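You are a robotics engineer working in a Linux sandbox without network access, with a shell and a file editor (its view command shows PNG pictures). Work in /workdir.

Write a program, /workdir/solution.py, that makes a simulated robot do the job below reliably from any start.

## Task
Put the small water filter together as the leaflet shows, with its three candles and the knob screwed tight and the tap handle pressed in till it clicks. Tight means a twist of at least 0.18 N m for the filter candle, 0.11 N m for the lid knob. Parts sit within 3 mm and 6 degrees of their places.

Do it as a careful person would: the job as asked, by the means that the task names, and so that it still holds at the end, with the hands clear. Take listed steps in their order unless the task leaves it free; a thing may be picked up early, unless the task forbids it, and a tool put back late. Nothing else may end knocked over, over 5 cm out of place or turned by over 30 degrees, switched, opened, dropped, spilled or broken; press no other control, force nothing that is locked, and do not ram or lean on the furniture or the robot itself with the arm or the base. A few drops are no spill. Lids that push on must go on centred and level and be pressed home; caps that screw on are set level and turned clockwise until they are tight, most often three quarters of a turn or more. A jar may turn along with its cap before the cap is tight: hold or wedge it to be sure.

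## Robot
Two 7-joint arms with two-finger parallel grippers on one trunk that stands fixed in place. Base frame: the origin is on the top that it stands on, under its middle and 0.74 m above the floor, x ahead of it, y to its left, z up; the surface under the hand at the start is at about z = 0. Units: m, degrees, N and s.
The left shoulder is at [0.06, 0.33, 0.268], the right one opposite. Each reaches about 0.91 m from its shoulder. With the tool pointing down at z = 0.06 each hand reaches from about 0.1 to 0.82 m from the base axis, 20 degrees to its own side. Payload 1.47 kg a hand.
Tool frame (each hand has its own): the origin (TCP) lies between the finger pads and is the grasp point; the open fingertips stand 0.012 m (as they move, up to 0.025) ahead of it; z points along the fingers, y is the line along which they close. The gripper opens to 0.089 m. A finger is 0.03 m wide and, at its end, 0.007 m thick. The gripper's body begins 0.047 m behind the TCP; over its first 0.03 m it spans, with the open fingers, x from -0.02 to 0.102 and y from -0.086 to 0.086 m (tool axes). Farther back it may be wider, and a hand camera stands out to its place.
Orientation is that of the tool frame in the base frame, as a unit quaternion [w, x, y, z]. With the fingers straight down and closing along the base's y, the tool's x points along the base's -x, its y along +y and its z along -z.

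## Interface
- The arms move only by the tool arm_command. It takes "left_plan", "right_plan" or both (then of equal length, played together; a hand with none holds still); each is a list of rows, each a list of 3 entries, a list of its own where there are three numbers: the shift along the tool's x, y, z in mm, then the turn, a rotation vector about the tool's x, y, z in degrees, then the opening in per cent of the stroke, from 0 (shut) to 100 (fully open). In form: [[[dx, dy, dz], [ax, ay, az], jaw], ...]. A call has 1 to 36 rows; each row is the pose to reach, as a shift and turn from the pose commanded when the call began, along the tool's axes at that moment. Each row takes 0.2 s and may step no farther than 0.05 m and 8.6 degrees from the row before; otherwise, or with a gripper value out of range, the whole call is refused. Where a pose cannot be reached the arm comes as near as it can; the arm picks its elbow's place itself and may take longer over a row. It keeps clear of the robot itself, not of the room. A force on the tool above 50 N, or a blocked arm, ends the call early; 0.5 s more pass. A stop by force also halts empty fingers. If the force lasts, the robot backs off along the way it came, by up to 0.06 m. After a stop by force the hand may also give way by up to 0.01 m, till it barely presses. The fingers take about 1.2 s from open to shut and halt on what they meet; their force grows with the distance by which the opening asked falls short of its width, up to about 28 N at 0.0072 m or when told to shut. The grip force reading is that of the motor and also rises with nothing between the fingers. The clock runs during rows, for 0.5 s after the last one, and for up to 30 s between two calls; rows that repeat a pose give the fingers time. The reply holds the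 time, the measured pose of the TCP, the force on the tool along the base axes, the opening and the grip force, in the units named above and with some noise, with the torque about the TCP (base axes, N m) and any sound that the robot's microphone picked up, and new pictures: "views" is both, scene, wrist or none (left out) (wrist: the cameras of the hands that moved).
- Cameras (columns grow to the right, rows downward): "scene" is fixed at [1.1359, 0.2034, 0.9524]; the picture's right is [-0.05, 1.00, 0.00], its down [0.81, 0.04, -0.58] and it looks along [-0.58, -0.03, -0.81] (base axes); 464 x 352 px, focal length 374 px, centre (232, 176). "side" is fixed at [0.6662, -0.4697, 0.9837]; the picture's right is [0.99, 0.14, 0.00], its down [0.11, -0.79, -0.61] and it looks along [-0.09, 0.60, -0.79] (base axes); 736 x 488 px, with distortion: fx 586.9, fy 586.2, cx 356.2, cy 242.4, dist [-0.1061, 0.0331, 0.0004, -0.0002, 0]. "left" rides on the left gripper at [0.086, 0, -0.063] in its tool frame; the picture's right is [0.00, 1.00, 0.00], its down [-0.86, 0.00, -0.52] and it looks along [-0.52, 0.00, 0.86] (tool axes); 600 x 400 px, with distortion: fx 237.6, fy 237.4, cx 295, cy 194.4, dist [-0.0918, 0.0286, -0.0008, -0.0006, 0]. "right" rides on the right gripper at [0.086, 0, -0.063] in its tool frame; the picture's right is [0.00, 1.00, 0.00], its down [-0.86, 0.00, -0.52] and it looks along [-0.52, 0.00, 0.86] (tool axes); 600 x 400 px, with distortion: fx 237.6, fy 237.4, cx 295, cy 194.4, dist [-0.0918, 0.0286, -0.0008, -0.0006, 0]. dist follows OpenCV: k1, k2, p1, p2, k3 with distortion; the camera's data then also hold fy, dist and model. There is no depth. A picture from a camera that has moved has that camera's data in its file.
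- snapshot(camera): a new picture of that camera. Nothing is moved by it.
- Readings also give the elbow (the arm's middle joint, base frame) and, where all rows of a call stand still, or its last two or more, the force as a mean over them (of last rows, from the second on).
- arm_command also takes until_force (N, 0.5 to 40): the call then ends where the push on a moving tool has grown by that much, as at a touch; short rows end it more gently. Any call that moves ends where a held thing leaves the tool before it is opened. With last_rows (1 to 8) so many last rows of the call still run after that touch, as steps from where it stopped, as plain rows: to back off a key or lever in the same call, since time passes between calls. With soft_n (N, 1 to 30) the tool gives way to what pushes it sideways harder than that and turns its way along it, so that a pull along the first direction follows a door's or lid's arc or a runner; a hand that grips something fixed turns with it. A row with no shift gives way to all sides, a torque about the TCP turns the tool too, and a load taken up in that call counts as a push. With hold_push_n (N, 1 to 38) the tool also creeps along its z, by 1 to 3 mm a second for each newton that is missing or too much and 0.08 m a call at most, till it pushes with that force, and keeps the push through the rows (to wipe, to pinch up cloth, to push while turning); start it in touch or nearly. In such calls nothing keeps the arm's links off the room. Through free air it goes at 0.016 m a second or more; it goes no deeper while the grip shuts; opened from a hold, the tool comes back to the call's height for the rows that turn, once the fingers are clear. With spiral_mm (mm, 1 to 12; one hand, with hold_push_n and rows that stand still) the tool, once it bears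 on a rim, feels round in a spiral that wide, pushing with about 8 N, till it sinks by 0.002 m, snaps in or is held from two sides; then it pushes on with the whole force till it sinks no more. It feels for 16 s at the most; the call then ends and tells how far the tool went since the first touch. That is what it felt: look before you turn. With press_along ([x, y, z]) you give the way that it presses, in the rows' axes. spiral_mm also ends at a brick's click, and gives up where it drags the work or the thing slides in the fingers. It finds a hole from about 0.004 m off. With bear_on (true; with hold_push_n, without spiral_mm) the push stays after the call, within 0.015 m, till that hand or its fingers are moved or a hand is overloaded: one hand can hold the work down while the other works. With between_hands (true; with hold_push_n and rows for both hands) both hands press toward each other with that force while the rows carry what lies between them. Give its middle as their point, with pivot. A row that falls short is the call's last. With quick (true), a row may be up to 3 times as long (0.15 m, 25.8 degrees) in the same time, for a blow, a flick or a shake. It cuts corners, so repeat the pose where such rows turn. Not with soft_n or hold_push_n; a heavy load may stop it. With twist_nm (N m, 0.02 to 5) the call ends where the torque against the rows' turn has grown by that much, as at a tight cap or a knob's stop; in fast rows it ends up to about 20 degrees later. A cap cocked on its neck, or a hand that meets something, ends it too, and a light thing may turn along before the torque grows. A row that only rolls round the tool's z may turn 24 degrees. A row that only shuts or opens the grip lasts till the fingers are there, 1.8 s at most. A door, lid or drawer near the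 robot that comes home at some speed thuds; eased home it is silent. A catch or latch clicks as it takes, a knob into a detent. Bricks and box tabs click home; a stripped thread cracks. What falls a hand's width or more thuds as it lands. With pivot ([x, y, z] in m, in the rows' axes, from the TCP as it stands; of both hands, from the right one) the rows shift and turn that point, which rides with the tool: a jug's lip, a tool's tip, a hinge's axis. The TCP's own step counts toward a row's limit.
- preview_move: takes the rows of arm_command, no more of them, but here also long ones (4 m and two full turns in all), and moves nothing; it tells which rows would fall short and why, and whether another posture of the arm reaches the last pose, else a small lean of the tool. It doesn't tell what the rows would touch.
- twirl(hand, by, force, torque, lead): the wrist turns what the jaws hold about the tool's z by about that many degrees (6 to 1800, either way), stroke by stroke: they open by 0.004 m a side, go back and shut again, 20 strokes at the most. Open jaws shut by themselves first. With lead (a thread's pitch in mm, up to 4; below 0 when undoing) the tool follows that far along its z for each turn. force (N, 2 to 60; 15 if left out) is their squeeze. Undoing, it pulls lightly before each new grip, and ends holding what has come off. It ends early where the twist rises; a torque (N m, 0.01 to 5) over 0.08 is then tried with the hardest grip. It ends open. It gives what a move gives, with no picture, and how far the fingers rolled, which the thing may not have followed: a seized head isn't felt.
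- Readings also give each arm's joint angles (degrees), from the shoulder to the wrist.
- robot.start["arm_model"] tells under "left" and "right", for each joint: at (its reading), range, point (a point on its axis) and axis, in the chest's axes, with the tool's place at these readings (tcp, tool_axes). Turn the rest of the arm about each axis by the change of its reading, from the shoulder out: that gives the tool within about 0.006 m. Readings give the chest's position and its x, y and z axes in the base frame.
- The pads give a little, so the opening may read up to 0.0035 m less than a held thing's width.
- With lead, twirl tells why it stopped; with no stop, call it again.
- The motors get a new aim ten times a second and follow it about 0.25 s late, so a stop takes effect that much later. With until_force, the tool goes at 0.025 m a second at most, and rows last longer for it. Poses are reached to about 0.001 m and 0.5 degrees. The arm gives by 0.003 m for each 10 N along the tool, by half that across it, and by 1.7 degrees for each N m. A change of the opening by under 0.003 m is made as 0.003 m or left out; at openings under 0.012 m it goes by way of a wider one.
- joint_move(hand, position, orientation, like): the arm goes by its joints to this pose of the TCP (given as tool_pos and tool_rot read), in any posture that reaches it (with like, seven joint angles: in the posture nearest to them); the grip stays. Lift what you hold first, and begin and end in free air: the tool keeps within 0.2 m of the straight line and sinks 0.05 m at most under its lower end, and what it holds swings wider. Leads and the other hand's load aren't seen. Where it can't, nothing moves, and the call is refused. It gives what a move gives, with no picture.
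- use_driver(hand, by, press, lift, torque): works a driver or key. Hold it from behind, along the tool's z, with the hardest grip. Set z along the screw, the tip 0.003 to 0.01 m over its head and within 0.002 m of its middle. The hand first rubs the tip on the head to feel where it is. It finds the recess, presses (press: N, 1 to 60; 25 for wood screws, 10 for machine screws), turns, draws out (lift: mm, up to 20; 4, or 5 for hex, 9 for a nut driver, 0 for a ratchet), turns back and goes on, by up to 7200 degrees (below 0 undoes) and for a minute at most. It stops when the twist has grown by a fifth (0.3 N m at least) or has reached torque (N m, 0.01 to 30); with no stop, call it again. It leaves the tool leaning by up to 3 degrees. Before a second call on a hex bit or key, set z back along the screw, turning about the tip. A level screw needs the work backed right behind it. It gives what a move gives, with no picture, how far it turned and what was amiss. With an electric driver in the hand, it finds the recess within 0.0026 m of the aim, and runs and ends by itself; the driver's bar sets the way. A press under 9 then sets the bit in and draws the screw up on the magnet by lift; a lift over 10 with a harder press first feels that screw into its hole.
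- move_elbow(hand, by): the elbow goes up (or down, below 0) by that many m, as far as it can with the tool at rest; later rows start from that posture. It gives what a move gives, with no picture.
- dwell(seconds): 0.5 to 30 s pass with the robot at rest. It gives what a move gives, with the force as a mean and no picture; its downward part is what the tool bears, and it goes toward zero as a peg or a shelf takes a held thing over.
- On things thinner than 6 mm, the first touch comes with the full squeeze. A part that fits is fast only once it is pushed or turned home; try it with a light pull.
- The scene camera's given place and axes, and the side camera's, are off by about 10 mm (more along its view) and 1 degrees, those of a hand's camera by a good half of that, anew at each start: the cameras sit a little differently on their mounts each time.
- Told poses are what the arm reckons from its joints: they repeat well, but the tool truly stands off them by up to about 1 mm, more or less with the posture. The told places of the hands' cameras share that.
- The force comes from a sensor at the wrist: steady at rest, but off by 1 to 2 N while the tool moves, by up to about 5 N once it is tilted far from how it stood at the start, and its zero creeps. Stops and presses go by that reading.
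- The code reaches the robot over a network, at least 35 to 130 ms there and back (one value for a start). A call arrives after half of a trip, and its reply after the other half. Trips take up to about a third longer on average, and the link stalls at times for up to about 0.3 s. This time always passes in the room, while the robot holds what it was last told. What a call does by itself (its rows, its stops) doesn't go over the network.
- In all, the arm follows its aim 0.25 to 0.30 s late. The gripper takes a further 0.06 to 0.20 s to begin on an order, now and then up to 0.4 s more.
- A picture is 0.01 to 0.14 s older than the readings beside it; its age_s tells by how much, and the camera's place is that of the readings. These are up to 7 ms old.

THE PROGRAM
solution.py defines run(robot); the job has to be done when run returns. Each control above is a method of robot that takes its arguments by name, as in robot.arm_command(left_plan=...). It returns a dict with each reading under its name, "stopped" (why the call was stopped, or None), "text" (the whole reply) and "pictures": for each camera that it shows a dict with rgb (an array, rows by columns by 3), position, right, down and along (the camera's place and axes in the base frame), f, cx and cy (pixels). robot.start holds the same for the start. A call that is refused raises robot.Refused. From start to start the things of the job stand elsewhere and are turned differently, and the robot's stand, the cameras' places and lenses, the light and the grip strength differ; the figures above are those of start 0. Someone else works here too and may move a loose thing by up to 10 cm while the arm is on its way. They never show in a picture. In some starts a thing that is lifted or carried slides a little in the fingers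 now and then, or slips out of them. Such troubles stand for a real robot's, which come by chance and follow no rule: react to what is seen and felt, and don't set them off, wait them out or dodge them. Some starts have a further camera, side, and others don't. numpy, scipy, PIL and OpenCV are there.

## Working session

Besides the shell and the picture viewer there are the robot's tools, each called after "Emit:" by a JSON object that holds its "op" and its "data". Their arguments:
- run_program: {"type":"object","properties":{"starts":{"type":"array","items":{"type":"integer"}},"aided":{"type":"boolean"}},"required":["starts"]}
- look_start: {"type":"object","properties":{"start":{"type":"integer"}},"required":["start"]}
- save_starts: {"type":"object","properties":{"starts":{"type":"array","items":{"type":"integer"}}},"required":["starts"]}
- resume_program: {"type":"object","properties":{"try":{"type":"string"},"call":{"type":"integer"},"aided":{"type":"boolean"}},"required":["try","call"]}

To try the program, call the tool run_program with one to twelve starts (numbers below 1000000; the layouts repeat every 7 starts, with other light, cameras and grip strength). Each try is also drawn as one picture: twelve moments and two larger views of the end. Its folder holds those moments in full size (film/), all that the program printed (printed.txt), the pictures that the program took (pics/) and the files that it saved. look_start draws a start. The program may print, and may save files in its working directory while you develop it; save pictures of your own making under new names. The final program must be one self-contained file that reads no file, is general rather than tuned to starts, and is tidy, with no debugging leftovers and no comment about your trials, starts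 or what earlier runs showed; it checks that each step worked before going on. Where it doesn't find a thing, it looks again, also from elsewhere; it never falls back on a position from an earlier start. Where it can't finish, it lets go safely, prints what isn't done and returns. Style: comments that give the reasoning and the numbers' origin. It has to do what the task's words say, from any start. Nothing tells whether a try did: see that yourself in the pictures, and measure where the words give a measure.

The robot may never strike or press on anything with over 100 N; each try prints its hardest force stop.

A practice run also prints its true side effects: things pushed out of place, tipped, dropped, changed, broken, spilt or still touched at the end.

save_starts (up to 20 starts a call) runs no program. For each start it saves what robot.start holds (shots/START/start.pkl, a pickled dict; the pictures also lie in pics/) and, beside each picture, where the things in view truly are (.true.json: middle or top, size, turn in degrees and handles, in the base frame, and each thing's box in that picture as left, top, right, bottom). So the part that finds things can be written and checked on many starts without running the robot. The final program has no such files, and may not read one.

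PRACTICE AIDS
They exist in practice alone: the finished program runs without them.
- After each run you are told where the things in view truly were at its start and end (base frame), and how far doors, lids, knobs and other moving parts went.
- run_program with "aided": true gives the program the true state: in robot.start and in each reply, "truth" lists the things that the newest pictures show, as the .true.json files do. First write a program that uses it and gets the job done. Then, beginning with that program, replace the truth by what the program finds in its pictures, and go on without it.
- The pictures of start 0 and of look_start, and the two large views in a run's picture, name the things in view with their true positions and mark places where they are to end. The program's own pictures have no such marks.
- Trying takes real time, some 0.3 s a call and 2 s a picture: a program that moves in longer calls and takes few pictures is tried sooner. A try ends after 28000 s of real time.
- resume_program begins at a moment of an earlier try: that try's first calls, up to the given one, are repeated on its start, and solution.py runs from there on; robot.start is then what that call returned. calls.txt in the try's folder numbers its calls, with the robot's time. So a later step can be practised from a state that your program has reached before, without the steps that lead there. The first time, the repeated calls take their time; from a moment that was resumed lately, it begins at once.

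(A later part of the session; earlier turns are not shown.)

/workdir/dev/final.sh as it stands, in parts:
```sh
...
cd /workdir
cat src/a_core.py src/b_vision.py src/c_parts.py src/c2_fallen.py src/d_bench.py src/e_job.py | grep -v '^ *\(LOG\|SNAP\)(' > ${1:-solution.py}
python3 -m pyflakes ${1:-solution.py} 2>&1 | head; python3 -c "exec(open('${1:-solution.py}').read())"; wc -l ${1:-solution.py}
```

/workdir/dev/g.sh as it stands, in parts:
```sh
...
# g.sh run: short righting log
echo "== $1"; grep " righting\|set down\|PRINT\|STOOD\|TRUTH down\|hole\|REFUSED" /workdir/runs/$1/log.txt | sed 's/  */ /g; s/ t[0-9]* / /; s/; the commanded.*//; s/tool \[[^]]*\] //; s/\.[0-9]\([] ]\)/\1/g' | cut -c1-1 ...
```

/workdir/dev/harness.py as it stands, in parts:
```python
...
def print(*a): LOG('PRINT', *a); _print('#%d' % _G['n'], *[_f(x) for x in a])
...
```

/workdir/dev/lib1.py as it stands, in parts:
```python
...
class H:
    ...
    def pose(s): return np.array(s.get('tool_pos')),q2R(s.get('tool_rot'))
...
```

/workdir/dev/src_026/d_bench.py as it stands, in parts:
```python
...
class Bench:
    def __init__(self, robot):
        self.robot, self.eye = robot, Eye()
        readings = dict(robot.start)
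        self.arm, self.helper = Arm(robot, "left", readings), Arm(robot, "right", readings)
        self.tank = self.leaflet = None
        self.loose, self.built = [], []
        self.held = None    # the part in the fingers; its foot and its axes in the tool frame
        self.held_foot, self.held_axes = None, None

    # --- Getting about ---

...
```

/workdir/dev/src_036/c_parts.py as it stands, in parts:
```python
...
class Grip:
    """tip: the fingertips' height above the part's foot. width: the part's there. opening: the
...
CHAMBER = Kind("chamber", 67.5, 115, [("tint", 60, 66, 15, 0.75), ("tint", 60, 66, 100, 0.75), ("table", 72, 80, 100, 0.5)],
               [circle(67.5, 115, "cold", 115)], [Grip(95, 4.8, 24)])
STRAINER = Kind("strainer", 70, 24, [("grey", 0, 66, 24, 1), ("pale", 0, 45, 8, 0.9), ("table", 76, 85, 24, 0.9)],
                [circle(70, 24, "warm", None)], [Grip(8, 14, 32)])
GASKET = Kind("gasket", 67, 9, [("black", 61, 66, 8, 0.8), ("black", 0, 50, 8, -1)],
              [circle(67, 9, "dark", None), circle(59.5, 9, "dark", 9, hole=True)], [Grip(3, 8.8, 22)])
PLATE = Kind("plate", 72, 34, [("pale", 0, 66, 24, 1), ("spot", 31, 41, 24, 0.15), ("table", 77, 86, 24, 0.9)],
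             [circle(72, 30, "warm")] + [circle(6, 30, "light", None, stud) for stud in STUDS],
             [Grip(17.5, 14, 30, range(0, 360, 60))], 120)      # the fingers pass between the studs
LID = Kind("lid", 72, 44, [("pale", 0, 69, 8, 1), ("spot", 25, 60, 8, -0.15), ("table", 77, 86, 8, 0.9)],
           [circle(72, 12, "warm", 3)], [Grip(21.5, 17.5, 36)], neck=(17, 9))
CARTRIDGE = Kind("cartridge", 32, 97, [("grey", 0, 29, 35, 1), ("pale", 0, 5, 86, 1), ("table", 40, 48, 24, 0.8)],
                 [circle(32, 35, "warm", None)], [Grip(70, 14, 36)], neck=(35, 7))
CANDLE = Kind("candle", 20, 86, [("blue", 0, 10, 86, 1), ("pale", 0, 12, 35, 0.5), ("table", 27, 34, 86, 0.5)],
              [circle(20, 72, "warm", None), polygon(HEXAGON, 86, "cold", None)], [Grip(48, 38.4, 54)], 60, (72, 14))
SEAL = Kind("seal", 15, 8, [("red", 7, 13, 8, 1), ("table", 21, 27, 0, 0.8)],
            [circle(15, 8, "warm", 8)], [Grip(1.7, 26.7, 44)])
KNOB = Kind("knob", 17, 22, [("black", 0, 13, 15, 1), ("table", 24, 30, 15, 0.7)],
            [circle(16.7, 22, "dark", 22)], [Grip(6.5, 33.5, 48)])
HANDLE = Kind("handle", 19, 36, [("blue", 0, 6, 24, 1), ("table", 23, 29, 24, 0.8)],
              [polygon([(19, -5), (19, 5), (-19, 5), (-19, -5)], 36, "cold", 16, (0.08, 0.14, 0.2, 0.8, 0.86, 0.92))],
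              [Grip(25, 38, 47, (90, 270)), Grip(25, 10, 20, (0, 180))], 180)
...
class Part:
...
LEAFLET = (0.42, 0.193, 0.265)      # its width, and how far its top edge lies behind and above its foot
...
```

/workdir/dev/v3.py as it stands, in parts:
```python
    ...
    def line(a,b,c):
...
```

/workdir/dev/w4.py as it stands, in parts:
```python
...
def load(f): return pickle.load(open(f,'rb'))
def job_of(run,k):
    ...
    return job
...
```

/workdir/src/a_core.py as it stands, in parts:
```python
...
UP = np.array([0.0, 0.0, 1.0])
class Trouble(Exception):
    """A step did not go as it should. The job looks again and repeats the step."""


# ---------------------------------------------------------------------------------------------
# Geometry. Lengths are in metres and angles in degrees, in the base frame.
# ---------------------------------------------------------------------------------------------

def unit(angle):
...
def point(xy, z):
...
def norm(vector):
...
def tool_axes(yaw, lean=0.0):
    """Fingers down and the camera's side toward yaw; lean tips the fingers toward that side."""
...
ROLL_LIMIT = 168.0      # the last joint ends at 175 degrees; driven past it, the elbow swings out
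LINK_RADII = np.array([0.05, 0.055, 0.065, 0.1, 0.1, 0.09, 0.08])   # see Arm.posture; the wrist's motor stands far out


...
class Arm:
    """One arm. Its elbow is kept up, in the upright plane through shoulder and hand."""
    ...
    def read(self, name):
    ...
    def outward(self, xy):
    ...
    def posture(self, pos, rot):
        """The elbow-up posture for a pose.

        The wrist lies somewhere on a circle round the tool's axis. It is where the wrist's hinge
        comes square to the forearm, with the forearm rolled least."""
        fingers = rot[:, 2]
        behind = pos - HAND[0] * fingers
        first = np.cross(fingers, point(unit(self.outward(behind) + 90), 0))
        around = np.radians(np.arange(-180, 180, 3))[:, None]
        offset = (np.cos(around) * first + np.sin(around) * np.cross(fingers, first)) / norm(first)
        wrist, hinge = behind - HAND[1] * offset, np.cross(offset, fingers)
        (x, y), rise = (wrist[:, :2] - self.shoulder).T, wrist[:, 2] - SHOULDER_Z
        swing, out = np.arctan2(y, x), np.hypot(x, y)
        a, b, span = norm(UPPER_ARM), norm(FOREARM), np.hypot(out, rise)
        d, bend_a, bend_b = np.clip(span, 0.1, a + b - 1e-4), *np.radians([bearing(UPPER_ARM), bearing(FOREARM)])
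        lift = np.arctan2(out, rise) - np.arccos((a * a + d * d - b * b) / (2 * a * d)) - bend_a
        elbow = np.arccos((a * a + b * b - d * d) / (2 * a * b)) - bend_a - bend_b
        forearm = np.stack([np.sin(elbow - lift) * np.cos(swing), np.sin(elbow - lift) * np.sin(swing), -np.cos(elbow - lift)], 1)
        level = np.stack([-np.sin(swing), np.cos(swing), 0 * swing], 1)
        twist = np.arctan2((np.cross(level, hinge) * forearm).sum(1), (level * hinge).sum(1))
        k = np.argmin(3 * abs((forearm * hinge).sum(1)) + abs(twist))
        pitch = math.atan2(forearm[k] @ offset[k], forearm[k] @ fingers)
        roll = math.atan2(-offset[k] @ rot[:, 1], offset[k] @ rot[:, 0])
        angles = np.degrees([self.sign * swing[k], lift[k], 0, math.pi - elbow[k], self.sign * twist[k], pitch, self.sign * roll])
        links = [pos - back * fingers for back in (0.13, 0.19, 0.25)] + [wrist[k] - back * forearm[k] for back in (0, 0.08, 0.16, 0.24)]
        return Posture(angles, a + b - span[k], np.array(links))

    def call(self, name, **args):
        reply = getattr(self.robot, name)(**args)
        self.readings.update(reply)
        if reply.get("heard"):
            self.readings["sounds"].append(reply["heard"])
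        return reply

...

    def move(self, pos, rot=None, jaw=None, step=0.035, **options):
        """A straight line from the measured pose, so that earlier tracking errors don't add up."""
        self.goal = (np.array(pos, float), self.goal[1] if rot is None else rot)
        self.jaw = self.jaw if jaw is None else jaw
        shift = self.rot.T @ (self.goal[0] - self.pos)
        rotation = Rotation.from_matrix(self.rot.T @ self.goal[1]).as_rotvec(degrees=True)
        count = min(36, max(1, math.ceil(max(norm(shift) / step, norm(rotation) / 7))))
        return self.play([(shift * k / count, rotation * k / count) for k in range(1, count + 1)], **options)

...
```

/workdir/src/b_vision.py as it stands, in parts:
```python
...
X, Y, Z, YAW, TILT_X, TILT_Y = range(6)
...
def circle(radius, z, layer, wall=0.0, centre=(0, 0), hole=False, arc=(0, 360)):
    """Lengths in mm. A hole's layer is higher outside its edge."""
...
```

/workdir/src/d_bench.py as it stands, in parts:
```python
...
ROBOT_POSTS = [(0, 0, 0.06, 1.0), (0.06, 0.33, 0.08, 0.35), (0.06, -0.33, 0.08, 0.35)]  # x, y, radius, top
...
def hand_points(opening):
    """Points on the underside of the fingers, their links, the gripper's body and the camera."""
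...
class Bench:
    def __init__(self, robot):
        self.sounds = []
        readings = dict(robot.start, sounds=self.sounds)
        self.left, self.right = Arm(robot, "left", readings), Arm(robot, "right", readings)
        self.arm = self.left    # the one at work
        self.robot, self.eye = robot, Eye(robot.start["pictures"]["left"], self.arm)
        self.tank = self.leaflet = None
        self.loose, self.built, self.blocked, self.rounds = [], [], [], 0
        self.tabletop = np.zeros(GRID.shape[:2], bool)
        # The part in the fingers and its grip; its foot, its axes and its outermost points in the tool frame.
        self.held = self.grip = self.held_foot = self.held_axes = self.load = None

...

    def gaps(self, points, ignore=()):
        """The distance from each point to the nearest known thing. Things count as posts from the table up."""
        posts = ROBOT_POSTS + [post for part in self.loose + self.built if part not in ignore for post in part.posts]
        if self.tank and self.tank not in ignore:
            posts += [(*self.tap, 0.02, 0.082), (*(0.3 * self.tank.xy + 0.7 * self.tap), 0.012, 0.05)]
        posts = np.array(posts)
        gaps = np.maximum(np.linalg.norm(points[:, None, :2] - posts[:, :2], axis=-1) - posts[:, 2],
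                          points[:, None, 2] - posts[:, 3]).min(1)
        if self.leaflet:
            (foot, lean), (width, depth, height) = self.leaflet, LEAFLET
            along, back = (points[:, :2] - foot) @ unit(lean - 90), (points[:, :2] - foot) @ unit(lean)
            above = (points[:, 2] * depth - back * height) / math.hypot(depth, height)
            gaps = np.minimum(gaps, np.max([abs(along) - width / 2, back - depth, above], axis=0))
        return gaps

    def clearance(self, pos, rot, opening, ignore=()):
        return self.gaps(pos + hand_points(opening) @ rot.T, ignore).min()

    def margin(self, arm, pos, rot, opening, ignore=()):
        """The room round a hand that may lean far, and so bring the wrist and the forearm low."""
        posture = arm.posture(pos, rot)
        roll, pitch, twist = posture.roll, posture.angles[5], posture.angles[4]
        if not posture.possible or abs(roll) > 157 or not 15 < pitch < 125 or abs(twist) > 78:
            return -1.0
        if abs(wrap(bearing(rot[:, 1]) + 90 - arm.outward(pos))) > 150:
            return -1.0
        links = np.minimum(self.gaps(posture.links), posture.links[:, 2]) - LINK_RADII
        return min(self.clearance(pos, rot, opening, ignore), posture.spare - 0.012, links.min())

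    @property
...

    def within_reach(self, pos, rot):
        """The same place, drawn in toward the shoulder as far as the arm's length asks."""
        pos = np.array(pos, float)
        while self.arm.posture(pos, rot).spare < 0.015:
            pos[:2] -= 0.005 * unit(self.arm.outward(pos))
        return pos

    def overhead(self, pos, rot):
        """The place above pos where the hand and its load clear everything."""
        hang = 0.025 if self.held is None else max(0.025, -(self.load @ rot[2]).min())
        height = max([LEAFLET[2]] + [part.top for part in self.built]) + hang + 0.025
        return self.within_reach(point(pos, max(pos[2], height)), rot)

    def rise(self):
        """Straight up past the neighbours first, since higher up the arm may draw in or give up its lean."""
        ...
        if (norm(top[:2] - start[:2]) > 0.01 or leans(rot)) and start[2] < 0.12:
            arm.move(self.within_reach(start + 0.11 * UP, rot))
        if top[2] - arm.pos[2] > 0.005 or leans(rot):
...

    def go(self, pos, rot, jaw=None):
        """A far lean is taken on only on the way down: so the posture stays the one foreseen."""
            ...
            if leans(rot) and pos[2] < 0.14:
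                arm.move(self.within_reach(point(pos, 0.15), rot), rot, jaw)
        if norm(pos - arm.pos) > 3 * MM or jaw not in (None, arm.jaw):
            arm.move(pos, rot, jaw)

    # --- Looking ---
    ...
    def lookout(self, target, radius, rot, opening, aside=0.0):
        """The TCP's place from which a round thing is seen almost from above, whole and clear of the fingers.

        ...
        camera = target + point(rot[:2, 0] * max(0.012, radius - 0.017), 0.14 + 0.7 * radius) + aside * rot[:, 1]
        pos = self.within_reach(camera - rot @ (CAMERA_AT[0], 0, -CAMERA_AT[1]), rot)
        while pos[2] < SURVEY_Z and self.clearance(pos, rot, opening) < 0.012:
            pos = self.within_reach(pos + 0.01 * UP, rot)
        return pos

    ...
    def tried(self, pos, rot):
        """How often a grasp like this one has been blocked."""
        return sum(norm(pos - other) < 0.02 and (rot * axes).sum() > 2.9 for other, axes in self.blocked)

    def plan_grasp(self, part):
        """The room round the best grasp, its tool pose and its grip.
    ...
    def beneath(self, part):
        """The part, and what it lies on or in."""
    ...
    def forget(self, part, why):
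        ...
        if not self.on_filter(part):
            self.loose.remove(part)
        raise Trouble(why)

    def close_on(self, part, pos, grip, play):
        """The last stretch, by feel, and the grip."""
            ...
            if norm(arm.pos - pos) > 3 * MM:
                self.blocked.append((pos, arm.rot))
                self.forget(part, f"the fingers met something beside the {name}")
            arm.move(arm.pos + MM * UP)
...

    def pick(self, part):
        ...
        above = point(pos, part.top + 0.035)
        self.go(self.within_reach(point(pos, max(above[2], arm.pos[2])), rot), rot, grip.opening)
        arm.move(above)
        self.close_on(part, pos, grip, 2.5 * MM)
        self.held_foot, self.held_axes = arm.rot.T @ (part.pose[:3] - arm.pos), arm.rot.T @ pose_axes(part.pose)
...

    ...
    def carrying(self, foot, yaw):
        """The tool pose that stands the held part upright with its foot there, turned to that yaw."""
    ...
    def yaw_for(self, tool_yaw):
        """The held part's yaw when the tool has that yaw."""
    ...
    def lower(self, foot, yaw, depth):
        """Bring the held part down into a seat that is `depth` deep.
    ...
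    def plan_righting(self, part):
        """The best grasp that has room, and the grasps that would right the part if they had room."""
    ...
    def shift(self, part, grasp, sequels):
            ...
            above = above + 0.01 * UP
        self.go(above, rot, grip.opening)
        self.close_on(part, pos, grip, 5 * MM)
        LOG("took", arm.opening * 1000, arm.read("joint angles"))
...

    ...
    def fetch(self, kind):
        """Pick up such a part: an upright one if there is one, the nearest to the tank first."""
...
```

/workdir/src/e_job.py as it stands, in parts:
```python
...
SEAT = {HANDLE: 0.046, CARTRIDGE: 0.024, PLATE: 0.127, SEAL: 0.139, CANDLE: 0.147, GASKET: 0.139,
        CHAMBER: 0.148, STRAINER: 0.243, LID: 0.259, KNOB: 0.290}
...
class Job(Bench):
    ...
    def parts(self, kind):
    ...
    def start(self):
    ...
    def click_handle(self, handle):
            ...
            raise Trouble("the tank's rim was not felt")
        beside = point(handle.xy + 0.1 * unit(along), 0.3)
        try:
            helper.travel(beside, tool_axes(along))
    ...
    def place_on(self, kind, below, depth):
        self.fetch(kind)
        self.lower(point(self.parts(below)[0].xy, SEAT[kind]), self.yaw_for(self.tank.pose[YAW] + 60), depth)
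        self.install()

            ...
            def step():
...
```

```bash
cd /workdir && for s in 100 101 102 103 104 105 106; do echo "== $s"; grep -h " touch \| gauged \| seal \[\| gasket \[\|=====" runs/037_start$s/log.txt | sed 's/^#[0-9]* t[0-9]* //; s/  */ /g' | awk '/=====/{printf "|%s ", $2; next} {z=$NF; sub(/\]/,"",z); if (z=="") z=$(NF-1); printf "%s:%s ", substr($1,1,2), z}'; echo; done; sed -n 85,95p runs/037_start104/moves.txt | cut -c1-170
```

```text
== 100
|0 |1 to:0.2 |2 to:-0.1 |3 to:6.1 |4 se:-1.8 |5 se:-1.3 |6 se:-1.4 |7 ga:1. to:-1. |8 ga:0.9 to:-0.8 |9 ga:0.9 to:-0.9 |10 |11 ga:1.3 |12 to:0.1 |13 to:-0.1 |14 to:-0. |15 ga:-0.2 to:-0.6 |16 
== 101
|0 |1 to:0.2 |2 to:0.6 |3 to:0.1 |4 se:-0.2 |5 se:-1.3 |6 se:-0.4 |7 ga:0.71 to:-1. |8 ga:0.9 to:-1. |9 ga:0.9 to:-0.6 |10 |11 ga:1.8 |12 to:0.4 |13 to:-0.3 |14 to:0.1 |15 ga:-0.4 to:-0.6 |16 
== 102
|0 |1 to:11.1 |2 to:0.5 |3 to:-0. |4 se:-1.2 |5 se:-2.1 |6 se:-1. |7 ga:0.9 to:-1.1 |8 ga:0.5 to:-0.5 |9 ga:1.1 to:-1. |10 |11 ga:2. |12 to:0.2 |13 to:0.1 |14 to:-0.1 |15 ga:-0.5 to:-0.4 |16 
== 103
|0 |1 to:0.3 |2 to:1. |3 to:0.2 |4 se:-0.59 |5 se:-0.5 |6 se:-0.8 |7 ga:0.91 to:-0.6 |8 ga:1.3 to:-0.9 |9 ga:1.1 to:-1. |10 |11 ga:1.9 |12 to:0.3 |13 to:-0.1 |14 to:-0.1 |15 ga:-0.4 to:-0.5 |16 
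== 104
|0 |1 to:5.5 |2 to:0.1 |3 to:0.1 |4 se:-0.9 |5 se:-0.8 |6 se:-1. |7 ga:1. to:-0.7 |8 ga:1.1 to:-0.8 |9 ga:1. to:-0.9 |10 |11 li:15. li:15. li:15. li:15.2 li:15. li:15.1 li:15.2 li:14.9 li:15.6 li:0.2 li:15. li:15. li:8. li:15. li:15.1 li:15.8 li:15.1 li:15. li:15.4 li:8. li:15. li:15. li:15. li:15.4 li:8. li:15. li:15.1 
== 105
|0 |1 to:2.7 |2 to:0.21 |3 to:-0.1 |4 se:-0.9 |5 se:-1.3 |6 se:-1.3 |7 ga:0.5 to:-0.8 |8 ga:0.8 to:-1.1 |9 ga:0.7 to:-0.6 |10 |11 ga:0.9 |12 to:0.2 |13 to:-0.1 |14 to:-0.5 |15 
== 106
|0 |1 to:0.3 |2 to:0.2 |3 to:-0.2 |4 se:-1.1 |5 se:-1.2 |6 se:-1.8 |7 ga:0.9 to:-0.8 |8 ga:1.1 to:-1.1 |9 ga:1. to:-0.9 |10 |11 ga:1.3 |12 to:0.6 |13 to:-0.4 |14 to:0.1 |15 ga:-0.7 to:-0.7 |16 
#110 t173.5 dwell l  [581.7  66.7 329.9] o0.0 g20.8 F[0.0, 0.1, -0.1] M[-0.01, 0.01, 0.0] j7 -0.4  
#112 t176.1 joint_move l  [531.5  36.8 330.3] o0.0 g20.5 F[0.1, 0.1, 0.2] M[0.0, 0.03, 0.01] j7 -85.2  
#113 t177.1 dwell l  [531.8  36.9 330.1] o0.0 g21.1 F[0.2, 0.0, 0.1] M[0.02, 0.04, 0.01] j7 -85.1  
#115 t179.5 joint_move l  [361.5 -83.8 330.2] o0.0 g20.8 F[0.1, -0.1, 0.1] M[0.03, 0.0, 0.01] j7 -12.9  
#116 t180.5 dwell l  [361.9 -83.7 330.1] o0.0 g20.7 F[0.1, -0.2, 0.1] M[0.04, 0.01, 0.01] j7 -13.0  
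#118 t183.6 joint_move l  [311.4  16.6 330.1] o0.0 g20.8 F[0.1, 0.0, 0.0] M[0.01, 0.01, 0.02] j7 -125.5  
#119 t184.7 dwell l  [311.5  16.4 330.1] o0.0 g20.5 F[0.0, 0.0, 0.2] M[0.0, 0.0, 0.02] j7 -125.4  
#121 t189.8 joint_move l  [251.8  36.3 329.9] o0.0 g20.8 F[-0.2, -0.1, 0.0] M[0.01, -0.02, 0.01] j7 88.2  
#122 t190.9 dwell l  [251.9  36.3 329.9] o0.0 g20.5 F[-0.2, 0.1, -0.1] M[-0.01, -0.02, 0.01] j7 88.2  
#124 t192.5 joint_move l  [382.1 167.3 329.9] o0.0 g20.9 F[-0.3, 0.1, -0.1] M[-0.01, -0.05, 0.02] j7 119.8  
#125 t193.6 dwell l  [381.9 166.8 329.8] o0.0 g21.0 F[-0.1, 0.0, -0.1] M[0.01, -0.02, 0.02] j7 119.8  
```

```bash
cd /workdir && grep -l "blocked" runs/*/moves.txt; for r in $(grep -l "blocked" runs/*/moves.txt); do echo $r; grep "blocked" $r | head -3 | cut -c1-220; done; grep -B6 "forearm on" runs/033_start3/log.txt | cut -c1-200; ls dev; ls runs/037_start105 | head -5; ls runs/037_start105/film | head -20
```

```text
runs/032_start1/moves.txt
runs/032_start3/moves.txt
runs/033_start3/moves.txt
runs/037_start105/moves.txt
runs/032_start1/moves.txt
#293 t507.6 arm_command l  [682.1 520.6  69.5] o48.1 g0.0 F[-0.1, 0.4, 0.6] M[-0.02, 0.0, 0.01] j7 67.7 stopped in row 10 (left hand): the arm was blocked 
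#345 t614.0 arm_command l  [681.8 521.6  79.2] o48.1 g0.0 F[0.1, 0.0, 1.0] M[0.08, 0.06, 0.0] j7 71.3 stopped in row 10 (left hand): the arm was blocked 
runs/032_start3/moves.txt
#432 t766.1 arm_command l  [648.4 577.5 172.2] o48.0 g0.0 F[-0.7, -0.8, 1.2] M[0.1, 0.09, 0.06] j7 -128.3 stopped in row 8 (left hand): the arm was blocked 
#667 t1224.6 arm_command l  [646.8 604.  136.4] o50.4 g0.0 F[-0.3, -0.3, 1.0] M[0.07, 0.06, 0.0] j7 -117.3 stopped in row 9 (left hand): the arm was blocked (forearm on something outside) 
#718 t1333.3 arm_command l  [645.6 604.7 135.4] o50.4 g0.1 F[0.2, 0.0, 2.1] M[0.11, 0.12, -0.04] j7 -117.8 stopped in row 9 (left hand): the arm was blocked (forearm on something outside) 
runs/033_start3/moves.txt
#374 t672.9 arm_command l  [654.4 586.  137. ] o50.4 g0.0 F[-0.1, -0.5, 0.5] M[0.08, 0.02, 0.0] j7 -117.6 stopped in row 3 (left hand): the arm was blocked (forearm on something outside) 
runs/037_start105/moves.txt
#787 t1123.4 arm_command l {'until_force': 4} [577.  198.   54.3] o48.1 g0.0 F[-0.7, 0.1, -2.9] M[0.01, -0.11, -0.03] j7 -60.2 stopped in row 1 (left hand): the arm was blocked (hand on something outside) 
#831 t1190.1 arm_command l {'until_force': 4} [575.2 198.2  51.1] o48.1 g0.1 F[0.1, -0.2, -1.2] M[0.03, 0.01, -0.03] j7 -47.3 stopped in row 1 (left hand): the arm was blocked (hand on something outside) 
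#873 t1256.4 arm_command l {'until_force': 4} [575.1 199.3  51.8] o48.1 g0.0 F[0.0, -0.1, -0.3] M[0.01, -0.03, -0.03] j7 -52.7 stopped in row 1 (left hand): the arm was blocked (hand on something outside) 
#339 t612 took 38.8 [-3.8, 64.3, 1.3, 50.0, -1.6, 65.9, 8.7]
#341 t616 set down [649.3 568.2  32.6] 48 55 [-22.   45.5   0.   83.9  -0.   50.6  89.4]
#348 t626    TRUTH down candle off [-0.84  0.57  0.76] tool [ 0.84 -0.57 -0.76] tilt 90 yaw -158
#349 t628 put [-0.3  0.1 -2. ] [-20.9, 45.4, -1.6, 84.3, 1.9, 50.2, 88.0]
#370 t660 lie candle [(0, 0.28), (0, 0.26), (0, 0.22), (90, 0.9)] [653.2 557.   18.5] [111.2  90. ]
#370 t660 righting [645.8 576.1  29.7] lean 45 45 [ -36.6   57.8    0.    69.    45.5   74.1 -128.1] 33 39
#374 t673 PRINT candle stopped in row 3 (left hand): the arm was blocked (forearm on something outside); the commanded pose is now the measured one
cal0.pkl
cal0.py
cal25.pkl
conc.py
drop.py
drop2.py
drop3.py
e1.py
e10.py
e11.py
e12.py
e13.py
e14.py
e15.py
e16.py
e17.py
e2.py
e3.py
e4.py
e5.py
e6.py
e7.py
e8.py
e9.py
final.sh
g.sh
geo.py
harness.py
kin.py
lib0.py
lib1.py
m1.py
m2.py
m3.py
m4.py
mk.sh
mos.py
s1.py
sh.py
src_026
src_029
src_031
src_034
src_036
v1.py
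v10.py
v11.py
v12.py
v2.py
v3.py
v4.py
v5.py
v6.py
v7.py
v8.py
v9.py
vt.py
w1.py
w2.py
w3.py
w4.py
w5.py
w6.py
w7.py
0006_00.pkl
0009_00.pkl
0012_00.pkl
0015_00.pkl
0018_00.pkl
00_0s.png
01_73s.png
02_112s.png
03_190s.png
04_263s.png
05_403s.png
06_554s.png
07_802s.png
08_939s.png
09_1158s.png
10_1352s.png
11_1592s.png
```

```bash
cd /workdir && cp -r src dev/src_037 && python3 - <<'E'
import re
p='src/a_core.py'; s=open(p).read()
s=s.replace("""LINK_RADII = np.array([0.05, 0.055, 0.065, 0.1, 0.1, 0.09, 0.08])   # see Arm.posture; the wrist's motor stands far out
""","""# Balls that enclose the hand, the wrist with its motor to either side, and the forearm: see Arm.posture.
LINK_RADII = np.array([0.05, 0.055, 0.065, 0.06, 0.055, 0.055, 0.055, 0.055, 0.08, 0.08])
""")
s=s.replace("""        links = [pos - back * fingers for back in (0.13, 0.19, 0.25)] + [wrist[k] - back * forearm[k] for back in (0, 0.08, 0.16, 0.24)]
""","""        links = [pos - back * fingers for back in (0.13, 0.19, 0.25)] + [(behind + wrist[k]) / 2]
        links += [wrist[k] - back * forearm[k] + side * hinge[k] for back in (0, 0.08) for side in (-0.045, 0.045)]
        links += [wrist[k] - back * forearm[k] for back in (0.16, 0.24)]
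""")
open(p,'w').write(s)
E
cat > dev/x1.py <<'E'
exec(open('/workdir/dev/w4.py').read().split("\nif __name__")[0])
ims=[]
for st,cam in ((0,'side'),(0,'scene'),(3,'scene')):
    class R: start=load(f'/workdir/shots/{st}/start.pkl')
    job=Job(R); p=R.start['pictures'][cam]; im=cv2.resize(p['rgb'],None,fx=1.3,fy=1.3) if cam=='scene' else p['rgb'].copy(); k=1.3 if cam=='scene' else 1
    for arm in (job.left,job.right):
        P=arm.posture(arm.pos,arm.rot); print(P.angles,arm.read('joint angles'))
        for c,r in zip(P.links,LINK_RADII):
            q=(c-p['position'])@np.stack([p['right'],p['down'],p['along']],1)
            cv2.circle(im,(int(k*(p['cx']+p['f']*q[0]/q[2])),int(k*(p['cy']+p['f']*q[1]/q[2]))),int(k*p['f']*r/q[2]),(255,0,0),1)
    ims.append(cv2.copyMakeBorder(im,0,488-im.shape[0],0,0,0))
cv2.imwrite('/workdir/tmp/x1.png',np.hstack(ims[:2])[...,::-1])
E
python3 dev/x1.py
```

```text
[ -1.9 -13.2   0.  122.3   0.1  71.  178.1] [-71.9, -29.1, 58.0, 121.0, 25.2, 76.8, 156.4]
[  36.9  -15.     0.   120.    -0.    75.2 -143.1] [45.5, -15.2, -7.6, 119.8, -2.1, 75.4, -141.3]
[ -1.9 -13.2   0.  122.3   0.1  71.  178.1] [-71.9, -29.1, 58.0, 121.0, 25.2, 76.8, 156.4]
[  36.9  -15.     0.   120.    -0.    75.2 -143.1] [45.5, -15.2, -7.6, 119.8, -2.1, 75.4, -141.3]
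[ -2.7 -26.9   0.  120.6  -0.   86.3 177.3] [-43.4, -32.2, 28.9, 119.9, 14.9, 89.1, 161.4]
[  31.8   -2.6    0.   112.3   -0.1   70.1 -148.2] [25.9, -2.6, 5.7, 112.2, 0.3, 70.3, -148.5]
```

View /workdir/tmp/x1.png

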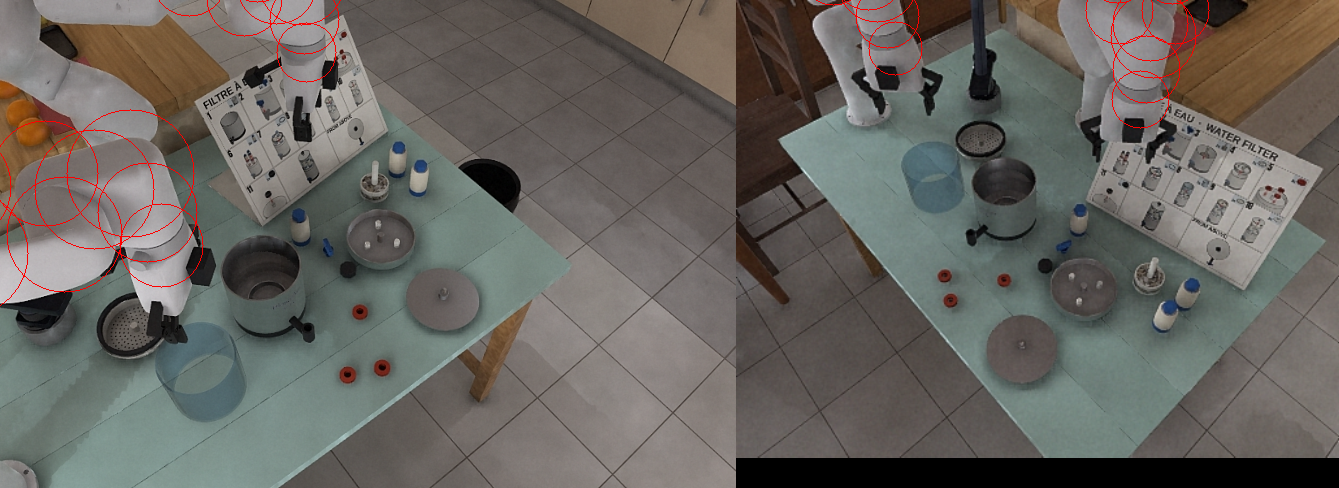

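```bash
cd /workdir && python3 - <<'E'
p='src/d_bench.py'; s=open(p).read()
def rep(a,b):
    global s
    assert s.count(a)==1,(s.count(a),a)
    s=s.replace(a,b)
rep("""    def gaps(self, points, ignore=()):
        \"\"\"The distance from each point to the nearest known thing. Things count as posts from the table up.\"\"\"
        posts = ROBOT_POSTS + [post for part in self.loose + self.built if part not in ignore for post in part.posts]
        if self.tank and self.tank not in ignore:
            posts += [(*self.tap, 0.02, 0.082), (*(0.3 * self.tank.xy + 0.7 * self.tap), 0.012, 0.05)]
        posts = np.array(posts)
        gaps = np.maximum(np.linalg.norm(points[:, None, :2] - posts[:, :2], axis=-1) - posts[:, 2],
                          points[:, None, 2] - posts[:, 3]).min(1)
""","""    def gaps(self, points, ignore=()):
        \"\"\"The distance from each point to the nearest known thing. Things count as posts from the table up.\"\"\"
        posts = ROBOT_POSTS + [post for part in self.loose + self.built if part not in ignore for post in part.posts]
        if self.tank and self.tank not in ignore:
            posts += [(*self.tap, 0.02, 0.082), (*(0.3 * self.tank.xy + 0.7 * self.tap), 0.012, 0.05)]
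        posts = np.array(posts)
        beside = np.linalg.norm(points[:, None, :2] - posts[:, :2], axis=-1) - posts[:, 2]
        above = points[:, None, 2] - posts[:, 3]
        gaps = np.where((beside > 0) & (above > 0), np.hypot(beside, above), np.maximum(beside, above)).min(1)
""")
rep("""    def clearance(self, pos, rot, opening, ignore=()):
        return self.gaps(pos + hand_points(opening) @ rot.T, ignore).min()

    def margin(self, arm, pos, rot, opening, ignore=()):
        \"\"\"The room round a hand that may lean far, and so bring the wrist and the forearm low.\"\"\"
""","""    def clearance(self, pos, rot, opening, ignore=(), arm=None):
        \"\"\"The room round the gripper, the wrist and the forearm. Only the gripper may touch what is to be ignored.\"\"\"
        links = (arm or self.arm).posture(pos, rot).links
        return min(self.gaps(pos + hand_points(opening) @ rot.T, ignore).min(),
                   (np.minimum(self.gaps(links), links[:, 2]) - LINK_RADII).min())

    def margin(self, arm, pos, rot, opening, ignore=()):
        \"\"\"The room for a hand that may lean far, which takes the joints near their ends.\"\"\"
""")
rep("""        links = np.minimum(self.gaps(posture.links), posture.links[:, 2]) - LINK_RADII
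        return min(self.clearance(pos, rot, opening, ignore), posture.spare - 0.012, links.min())
""","""        return min(self.clearance(pos, rot, opening, ignore, arm), posture.spare - 0.012)
""")
open(p,'w').write(s)
E
cat > dev/x2.py <<'E'
# pick feasibility in nominal layouts, and with the tank moved
exec(open('/workdir/dev/w4.py').read().split("\nif __name__")[0])
ORDER=[HANDLE,CARTRIDGE,PLATE,SEAL,SEAL,SEAL,CANDLE,CANDLE,CANDLE,GASKET,CHAMBER,STRAINER,LID,KNOB]
def L(r): return round(math.degrees(math.acos(min(1,-r[2,2]))))
def trial(run,shift,verbose=False):
    job=job_of(run,1); job.tank.pose[:2]+=shift; out=[]
    if any(norm(p.xy-job.tank.xy)<p.kind.radius+.075 or norm(p.xy-job.tap)<p.kind.radius+.015 for p in job.loose): return None
    if job.gaps(point(job.tank.xy,.135)[None],[job.tank]+job.loose)[0]<.075 or job.gaps(point(job.tap,.06)[None],[job.tank]+job.loose)[0]<.015: return None
    for kind in ORDER:
        part=min((p for p in job.loose if p.kind is kind),key=lambda p:norm(p.xy-job.tank.xy))
        room,pos,rot,grip=job.plan_grasp(part)
        if verbose: out.append('%s %d/%d/%d'%(kind.name[:4],room*1000,L(rot),job.lookout(point(part.xy,part.top),kind.radius,rot,grip.opening)[2]*1000))
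        if room<=0:
            try:
                g,_=job.plan_righting(part); m=job.margin(g.arm,g.pos,g.rot,g.grip.opening,job.beneath(part))
                out.append('[%s %d -> %s lean %d m %d]'%(kind.name,room*1000,g.arm.side[0],L(g.rot),m*1000))
            except Trouble as e: out.append('[%s %d FAIL]'%(kind.name,room*1000)); job.loose.append(part)
        job.loose.remove(part); n=len(job.parts(kind))
        xy=job.tap if kind is HANDLE else job.tank.xy+(.036*unit(job.tank.pose[YAW]+180+120*n) if kind in (SEAL,CANDLE) else 0)
        job.built.append(Part(kind,[*xy,SEAT[kind],0,0,0]))
    return out
if __name__=='__main__':
    for s in range(100,107):
        j=job_of(f'037_start{s}',1); print(s,j.tank.xy*1000,j.tank.pose[YAW].round(),' '.join(trial(f'037_start{s}',np.zeros(2),True) or ['overlap']))
E
time python3 dev/x2.py
```

```text
100 [396.   57.9] 320.0 hand 4/12/175 cart 52/0/196 plat 54/0/161 seal 35/0/95 seal 39/0/95 seal 28/0/95 cand 16/0/177 cand 61/0/177 cand 64/12/160 gask 17/0/156 cham 28/0/239 stra 33/12/169 lid 69/12/154 knob 17/0/110
101 [433.5  89.9] 328.0 hand 15/0/176 cart 52/0/196 plat 50/0/161 seal 15/0/95 seal 30/0/95 seal 17/0/95 cand 35/0/177 cand 61/0/177 cand 66/0/177 gask 38/0/156 cham 70/0/239 stra 49/0/150 lid 60/0/171 knob 21/12/94
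102 [424.8  83.7] 320.0 hand 10/12/175 cart 31/0/196 plat 42/0/161 seal 20/0/135 seal 35/0/95 seal 21/0/95 cand 24/0/177 cand 61/0/177 cand 66/0/177 gask 21/0/156 cham 25/0/239 stra 22/0/150 lid 48/12/154 knob 19/12/94
103 [414.6  62.2] 338.0 hand 15/0/176 cart 56/0/196 plat 54/0/161 seal 27/0/95 seal 20/0/95 seal 60/0/95 cand 49/0/177 cand 52/0/177 cand 66/0/177 gask 15/0/156 cham 30/0/239 stra 14/0/150 lid 46/12/154 knob 21/12/94
104 [369.1  25.9] 340.0 hand 11/0/176 cart 45/0/196 plat 42/0/161 seal 19/0/95 seal 20/0/95 seal 17/0/95 cand 51/0/177 cand 29/0/177 cand 66/0/177 gask 18/0/156 cham 31/0/239 stra 16/12/169 lid 82/0/171 knob 14/0/110
105 [419.3 102.3] 324.0 hand 12/0/176 cart 32/0/196 plat 55/0/161 seal 42/0/95 seal 29/0/95 seal 69/0/95 cand 28/0/177 cand 19/0/177 cand 66/0/177 gask 17/0/156 cham 68/0/239 stra 14/0/150 lid 37/12/154 knob 11/12/94
106 [398.2  63. ] 336.0 hand 15/0/176 cart 74/0/196 plat 48/0/161 seal 19/0/95 seal 37/0/95 seal 66/0/95 cand 29/0/177 cand 16/0/177 cand 64/12/160 gask 20/0/156 cham 30/0/239 stra 22/0/150 lid 76/0/171 knob 12/0/110
real	0m21.978s
user	0m22.068s
sys	0m0.084s
```

```bash
cd /workdir && grep -h "filter moved" runs/037*/log.txt; nproc; cat > dev/x3.py <<'E'
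exec(open('/workdir/dev/x2.py').read().split("\nif __name__")[0])
from multiprocessing import Pool
def one(a):
    s,seed=a; rng=np.random.default_rng(seed*10+s)
    for _ in range(500):
        shift=rng.uniform(.04,.1)*unit(rng.uniform(0,360)); o=trial(f'037_start{s}',shift)
        if o is not None: return s,shift*1000,o
    return s,None,None
if __name__=='__main__':
    with Pool(4) as P:
        for r in P.imap(one,[(s,k) for s in range(100,107) for k in range(8)]):
            if r[2]!=[]: print(*r)
E
time OMP_NUM_THREADS=1 python3 dev/x3.py
```

```text
#111 t174 filter moved [-41.5  52.2]
#106 t168 filter moved [-30.4  87.2]
2
101 [23.9 43. ] ['[knob -8 -> l lean 30 m 24]']
101 [-23.1  74.5] ['[knob -24 -> l lean 30 m 20]']
101 [16.8 36.4] ['[knob -1 -> l lean 30 m 32]']
102 [ 76.5 -19.3] ['[seal -14 -> l lean 52 m 1]']
102 [ 4.6 44.1] ['[knob -2 -> l lean 30 m 32]']
105 [78.2 -4.2] ['[seal -3 -> l lean 30 m 9]', '[knob -16 -> l lean 30 m 15]']
real	1m38.655s
user	3m14.883s
sys	0m0.387s
```

```bash
cd /workdir && python3 - <<'E'
def edit(p, pairs):
    s=open(p).read()
    for a,b in pairs:
        assert s.count(a)==1,(p,s.count(a),a)
        s=s.replace(a,b)
    open(p,'w').write(s)

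edit('src/a_core.py',[
('''    """A step did not go as it should. The job looks again and repeats the step."""
''','''    """A step did not go as it should. The job looks again and repeats the step."""


class Unseen(Trouble):
    """A thing is not seen where it should be."""
'''),
('''    def call(self, name, **args):
''','''    def within_reach(self, pos, rot):
        """The same place, drawn in toward the shoulder as far as the arm's length asks."""
        pos = np.array(pos, float)
        while self.posture(pos, rot).spare < 0.015:
            pos[:2] -= 0.005 * unit(self.outward(pos))
        return pos

    def call(self, name, **args):
'''),
('''    def move(self, pos, rot=None, jaw=None, step=0.035, **options):
        """A straight line from the measured pose, so that earlier tracking errors don't add up."""
''','''    def move(self, pos, rot=None, jaw=None, share=1.0, **options):
        """A straight line, or that share of it. It starts from the measured pose, so that tracking errors don't add up."""
'''),
('''        shift = self.rot.T @ (self.goal[0] - self.pos)
        rotation = Rotation.from_matrix(self.rot.T @ self.goal[1]).as_rotvec(degrees=True)
        count = min(36, max(1, math.ceil(max(norm(shift) / step, norm(rotation) / 7))))
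''','''        shift = share * self.rot.T @ (self.goal[0] - self.pos)
        rotation = share * Rotation.from_matrix(self.rot.T @ self.goal[1]).as_rotvec(degrees=True)
        count = min(36, max(1, math.ceil(max(norm(shift) / 0.035, norm(rotation) / 7))))
'''),
])

edit('src/d_bench.py',[
('''    def within_reach(self, pos, rot):
        """The same place, drawn in toward the shoulder as far as the arm's length asks."""
        pos = np.array(pos, float)
        while self.arm.posture(pos, rot).spare < 0.015:
            pos[:2] -= 0.005 * unit(self.arm.outward(pos))
        return pos

    def overhead(self, pos, rot):
        """The place above pos where the hand and its load clear everything."""
        hang = 0.025 if self.held is None else max(0.025, -(self.load @ rot[2]).min())
        height = max([LEAFLET[2]] + [part.top for part in self.built]) + hang + 0.025
        return self.within_reach(point(pos, max(pos[2], height)), rot)
''','''    def hang(self, rot):
        """How far the fingertips or their load reach below the TCP."""
        return 0.025 if self.held is None else max(0.025, -(self.load @ rot[2]).min())

    def overhead(self, pos, rot):
        """The place above pos where the hand and its load clear everything."""
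        height = max([LEAFLET[2]] + [part.top for part in self.loose + self.built]) + self.hang(rot) + 0.025
        return self.arm.within_reach(point(pos, max(pos[2], height)), rot)

    def approach(self, pos, rot, jaw=None):
        """A straight line. Anything may have been moved by 10 cm meanwhile, so among the things the hand goes by feel."""
        arm = self.arm
        near = [part.top for part in self.loose + self.built if norm(part.xy - pos[:2]) < part.kind.radius + 0.18]
        above = max(near, default=0.0) + self.hang(rot) + 0.005
        if pos[2] > above:
            arm.move(pos, rot, jaw)
            return
        if arm.pos[2] > above + 0.02:
            arm.move(pos, rot, jaw, (arm.pos[2] - above) / (arm.pos[2] - pos[2]))
        if arm.move(pos, rot, jaw, until_force=10):
            raise Trouble("the hand met something on its way")
'''),
("arm.move(self.within_reach(start + 0.11 * UP, rot))","arm.move(arm.within_reach(start + 0.11 * UP, rot))"),
("arm.move(self.within_reach(point(pos, 0.15), rot), rot, jaw)","self.approach(arm.within_reach(point(pos, 0.15), rot), rot, jaw)"),
('''jaw not in (None, arm.jaw):
            arm.move(pos, rot, jaw)
''','''jaw not in (None, arm.jaw):
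            self.approach(pos, rot, jaw)
'''),
("pos = self.within_reach(camera - rot","pos = self.arm.within_reach(camera - rot"),
("pos = self.within_reach(pos + 0.01 * UP, rot)","pos = self.arm.within_reach(pos + 0.01 * UP, rot)"),
('''        self.go(self.within_reach(point(pos, max(above[2], arm.pos[2])), rot), rot, grip.opening)
        arm.move(above)
''','''        self.attempts.append((pos, rot))
        self.go(arm.within_reach(point(pos, max(above[2], arm.pos[2])), rot), rot, grip.opening)
        self.approach(above, rot)
'''),
('''        self.go(above, rot, grip.opening)
        self.close_on(''','''        self.attempts.append((pos, rot))
        self.go(above, rot, grip.opening)
        self.close_on('''),
('''                self.blocked.append((pos, arm.rot))
''',''),
('''        self.loose.remove(part)
        self.held, self.grip = part, grip
''','''        self.attempts.pop()
        self.loose.remove(part)
        self.held, self.grip = part, grip
'''),
('''has been blocked."""
        return sum(norm(pos - other) < 0.02 and (rot * axes).sum() > 2.9 for other, axes in self.blocked)''',
'''has failed."""
        return sum(norm(pos - other) < 0.02 and (rot * axes).sum() > 2.9 for other, axes in self.attempts)'''),
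('''        self.loose, self.built, self.blocked, self.rounds = [], [], [], 0
''','''        self.loose, self.built = [], []
        self.rounds = 0         # of looking over the table
        self.attempts = []      # the tool poses of grasps that have not worked
        self.lost = None        # the kind of part that has dropped or gone astray in the present step
'''),
])
edit('src/e_job.py',[
('''        beside = point(handle.xy + 0.1 * unit(along), 0.3)
''','''        beside = helper.within_reach(point(handle.xy + 0.1 * unit(along), 0.3), tool_axes(along))
'''),
('''        self.fetch(kind)
        self.lower(point(self.parts(below)[0].xy, SEAT[kind]), self.yaw_for(self.tank.pose[YAW] + 60), depth)
''','''        """A part that is held by its wall goes on with the hand on its near side, where the arm reaches higher."""
        self.fetch(kind)
        foot = point(self.parts(below)[0].xy, SEAT[kind])
        self.lower(foot, self.yaw_for(self.arm.outward(foot) + math.copysign(60, self.held_foot[1] or 1)), depth)
'''),
])
edit('src/c_parts.py',[("[Grip(3, 8.8, 22)]","[Grip(1.2, 8.8, 22)]")])
E
grep -n "within_reach\|step=" src/*.py dev/harness.py dev/drop3.py | cut -c1-150; python3 - <<'E'
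exec(open('/workdir/dev/w4.py').read().split("\nif __name__")[0])
job=job_of('037_start102',12); job.held_axes=tool_axes(0).T
for y in (.065,-.065):
    job.held_foot=np.array([0,y,.12]); foot=point(job.tank.xy,.148)
    pos,rot=job.carrying(foot,job.yaw_for(job.arm.outward(foot)+math.copysign(60,y))); print(y,norm(pos[:2]-job.arm.shoulder),norm(foot[:2]-job.arm.shoulder))
E
```

```text
src/a_core.py:183:    def within_reach(self, pos, rot):
src/d_bench.py:136:        return self.arm.within_reach(point(pos, max(pos[2], height)), rot)
src/d_bench.py:157:            arm.move(arm.within_reach(start + 0.11 * UP, rot))
src/d_bench.py:171:                self.approach(arm.within_reach(point(pos, 0.15), rot), rot, jaw)
src/d_bench.py:190:        pos = self.arm.within_reach(camera - rot @ (CAMERA_AT[0], 0, -CAMERA_AT[1]), rot)
src/d_bench.py:192:            pos = self.arm.within_reach(pos + 0.01 * UP, rot)
src/d_bench.py:395:        self.go(arm.within_reach(point(pos, max(above[2], arm.pos[2])), rot), rot, grip.opening)
src/e_job.py:99:        beside = helper.within_reach(point(handle.xy + 0.1 * unit(along), 0.3), tool_axes(along))
dev/harness.py:6:_G = dict(n=0, step='', job=None, log=None, label='', t=0)
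dev/drop3.py:17:    arm.move(job.within_reach(arm.pos + rng.uniform(.07, .15) * UP, arm.rot)); level = arm.rot
0.065 0.38541354190695737 0.44033246715657115
-0.065 0.3854135419069574 0.44033246715657115
```

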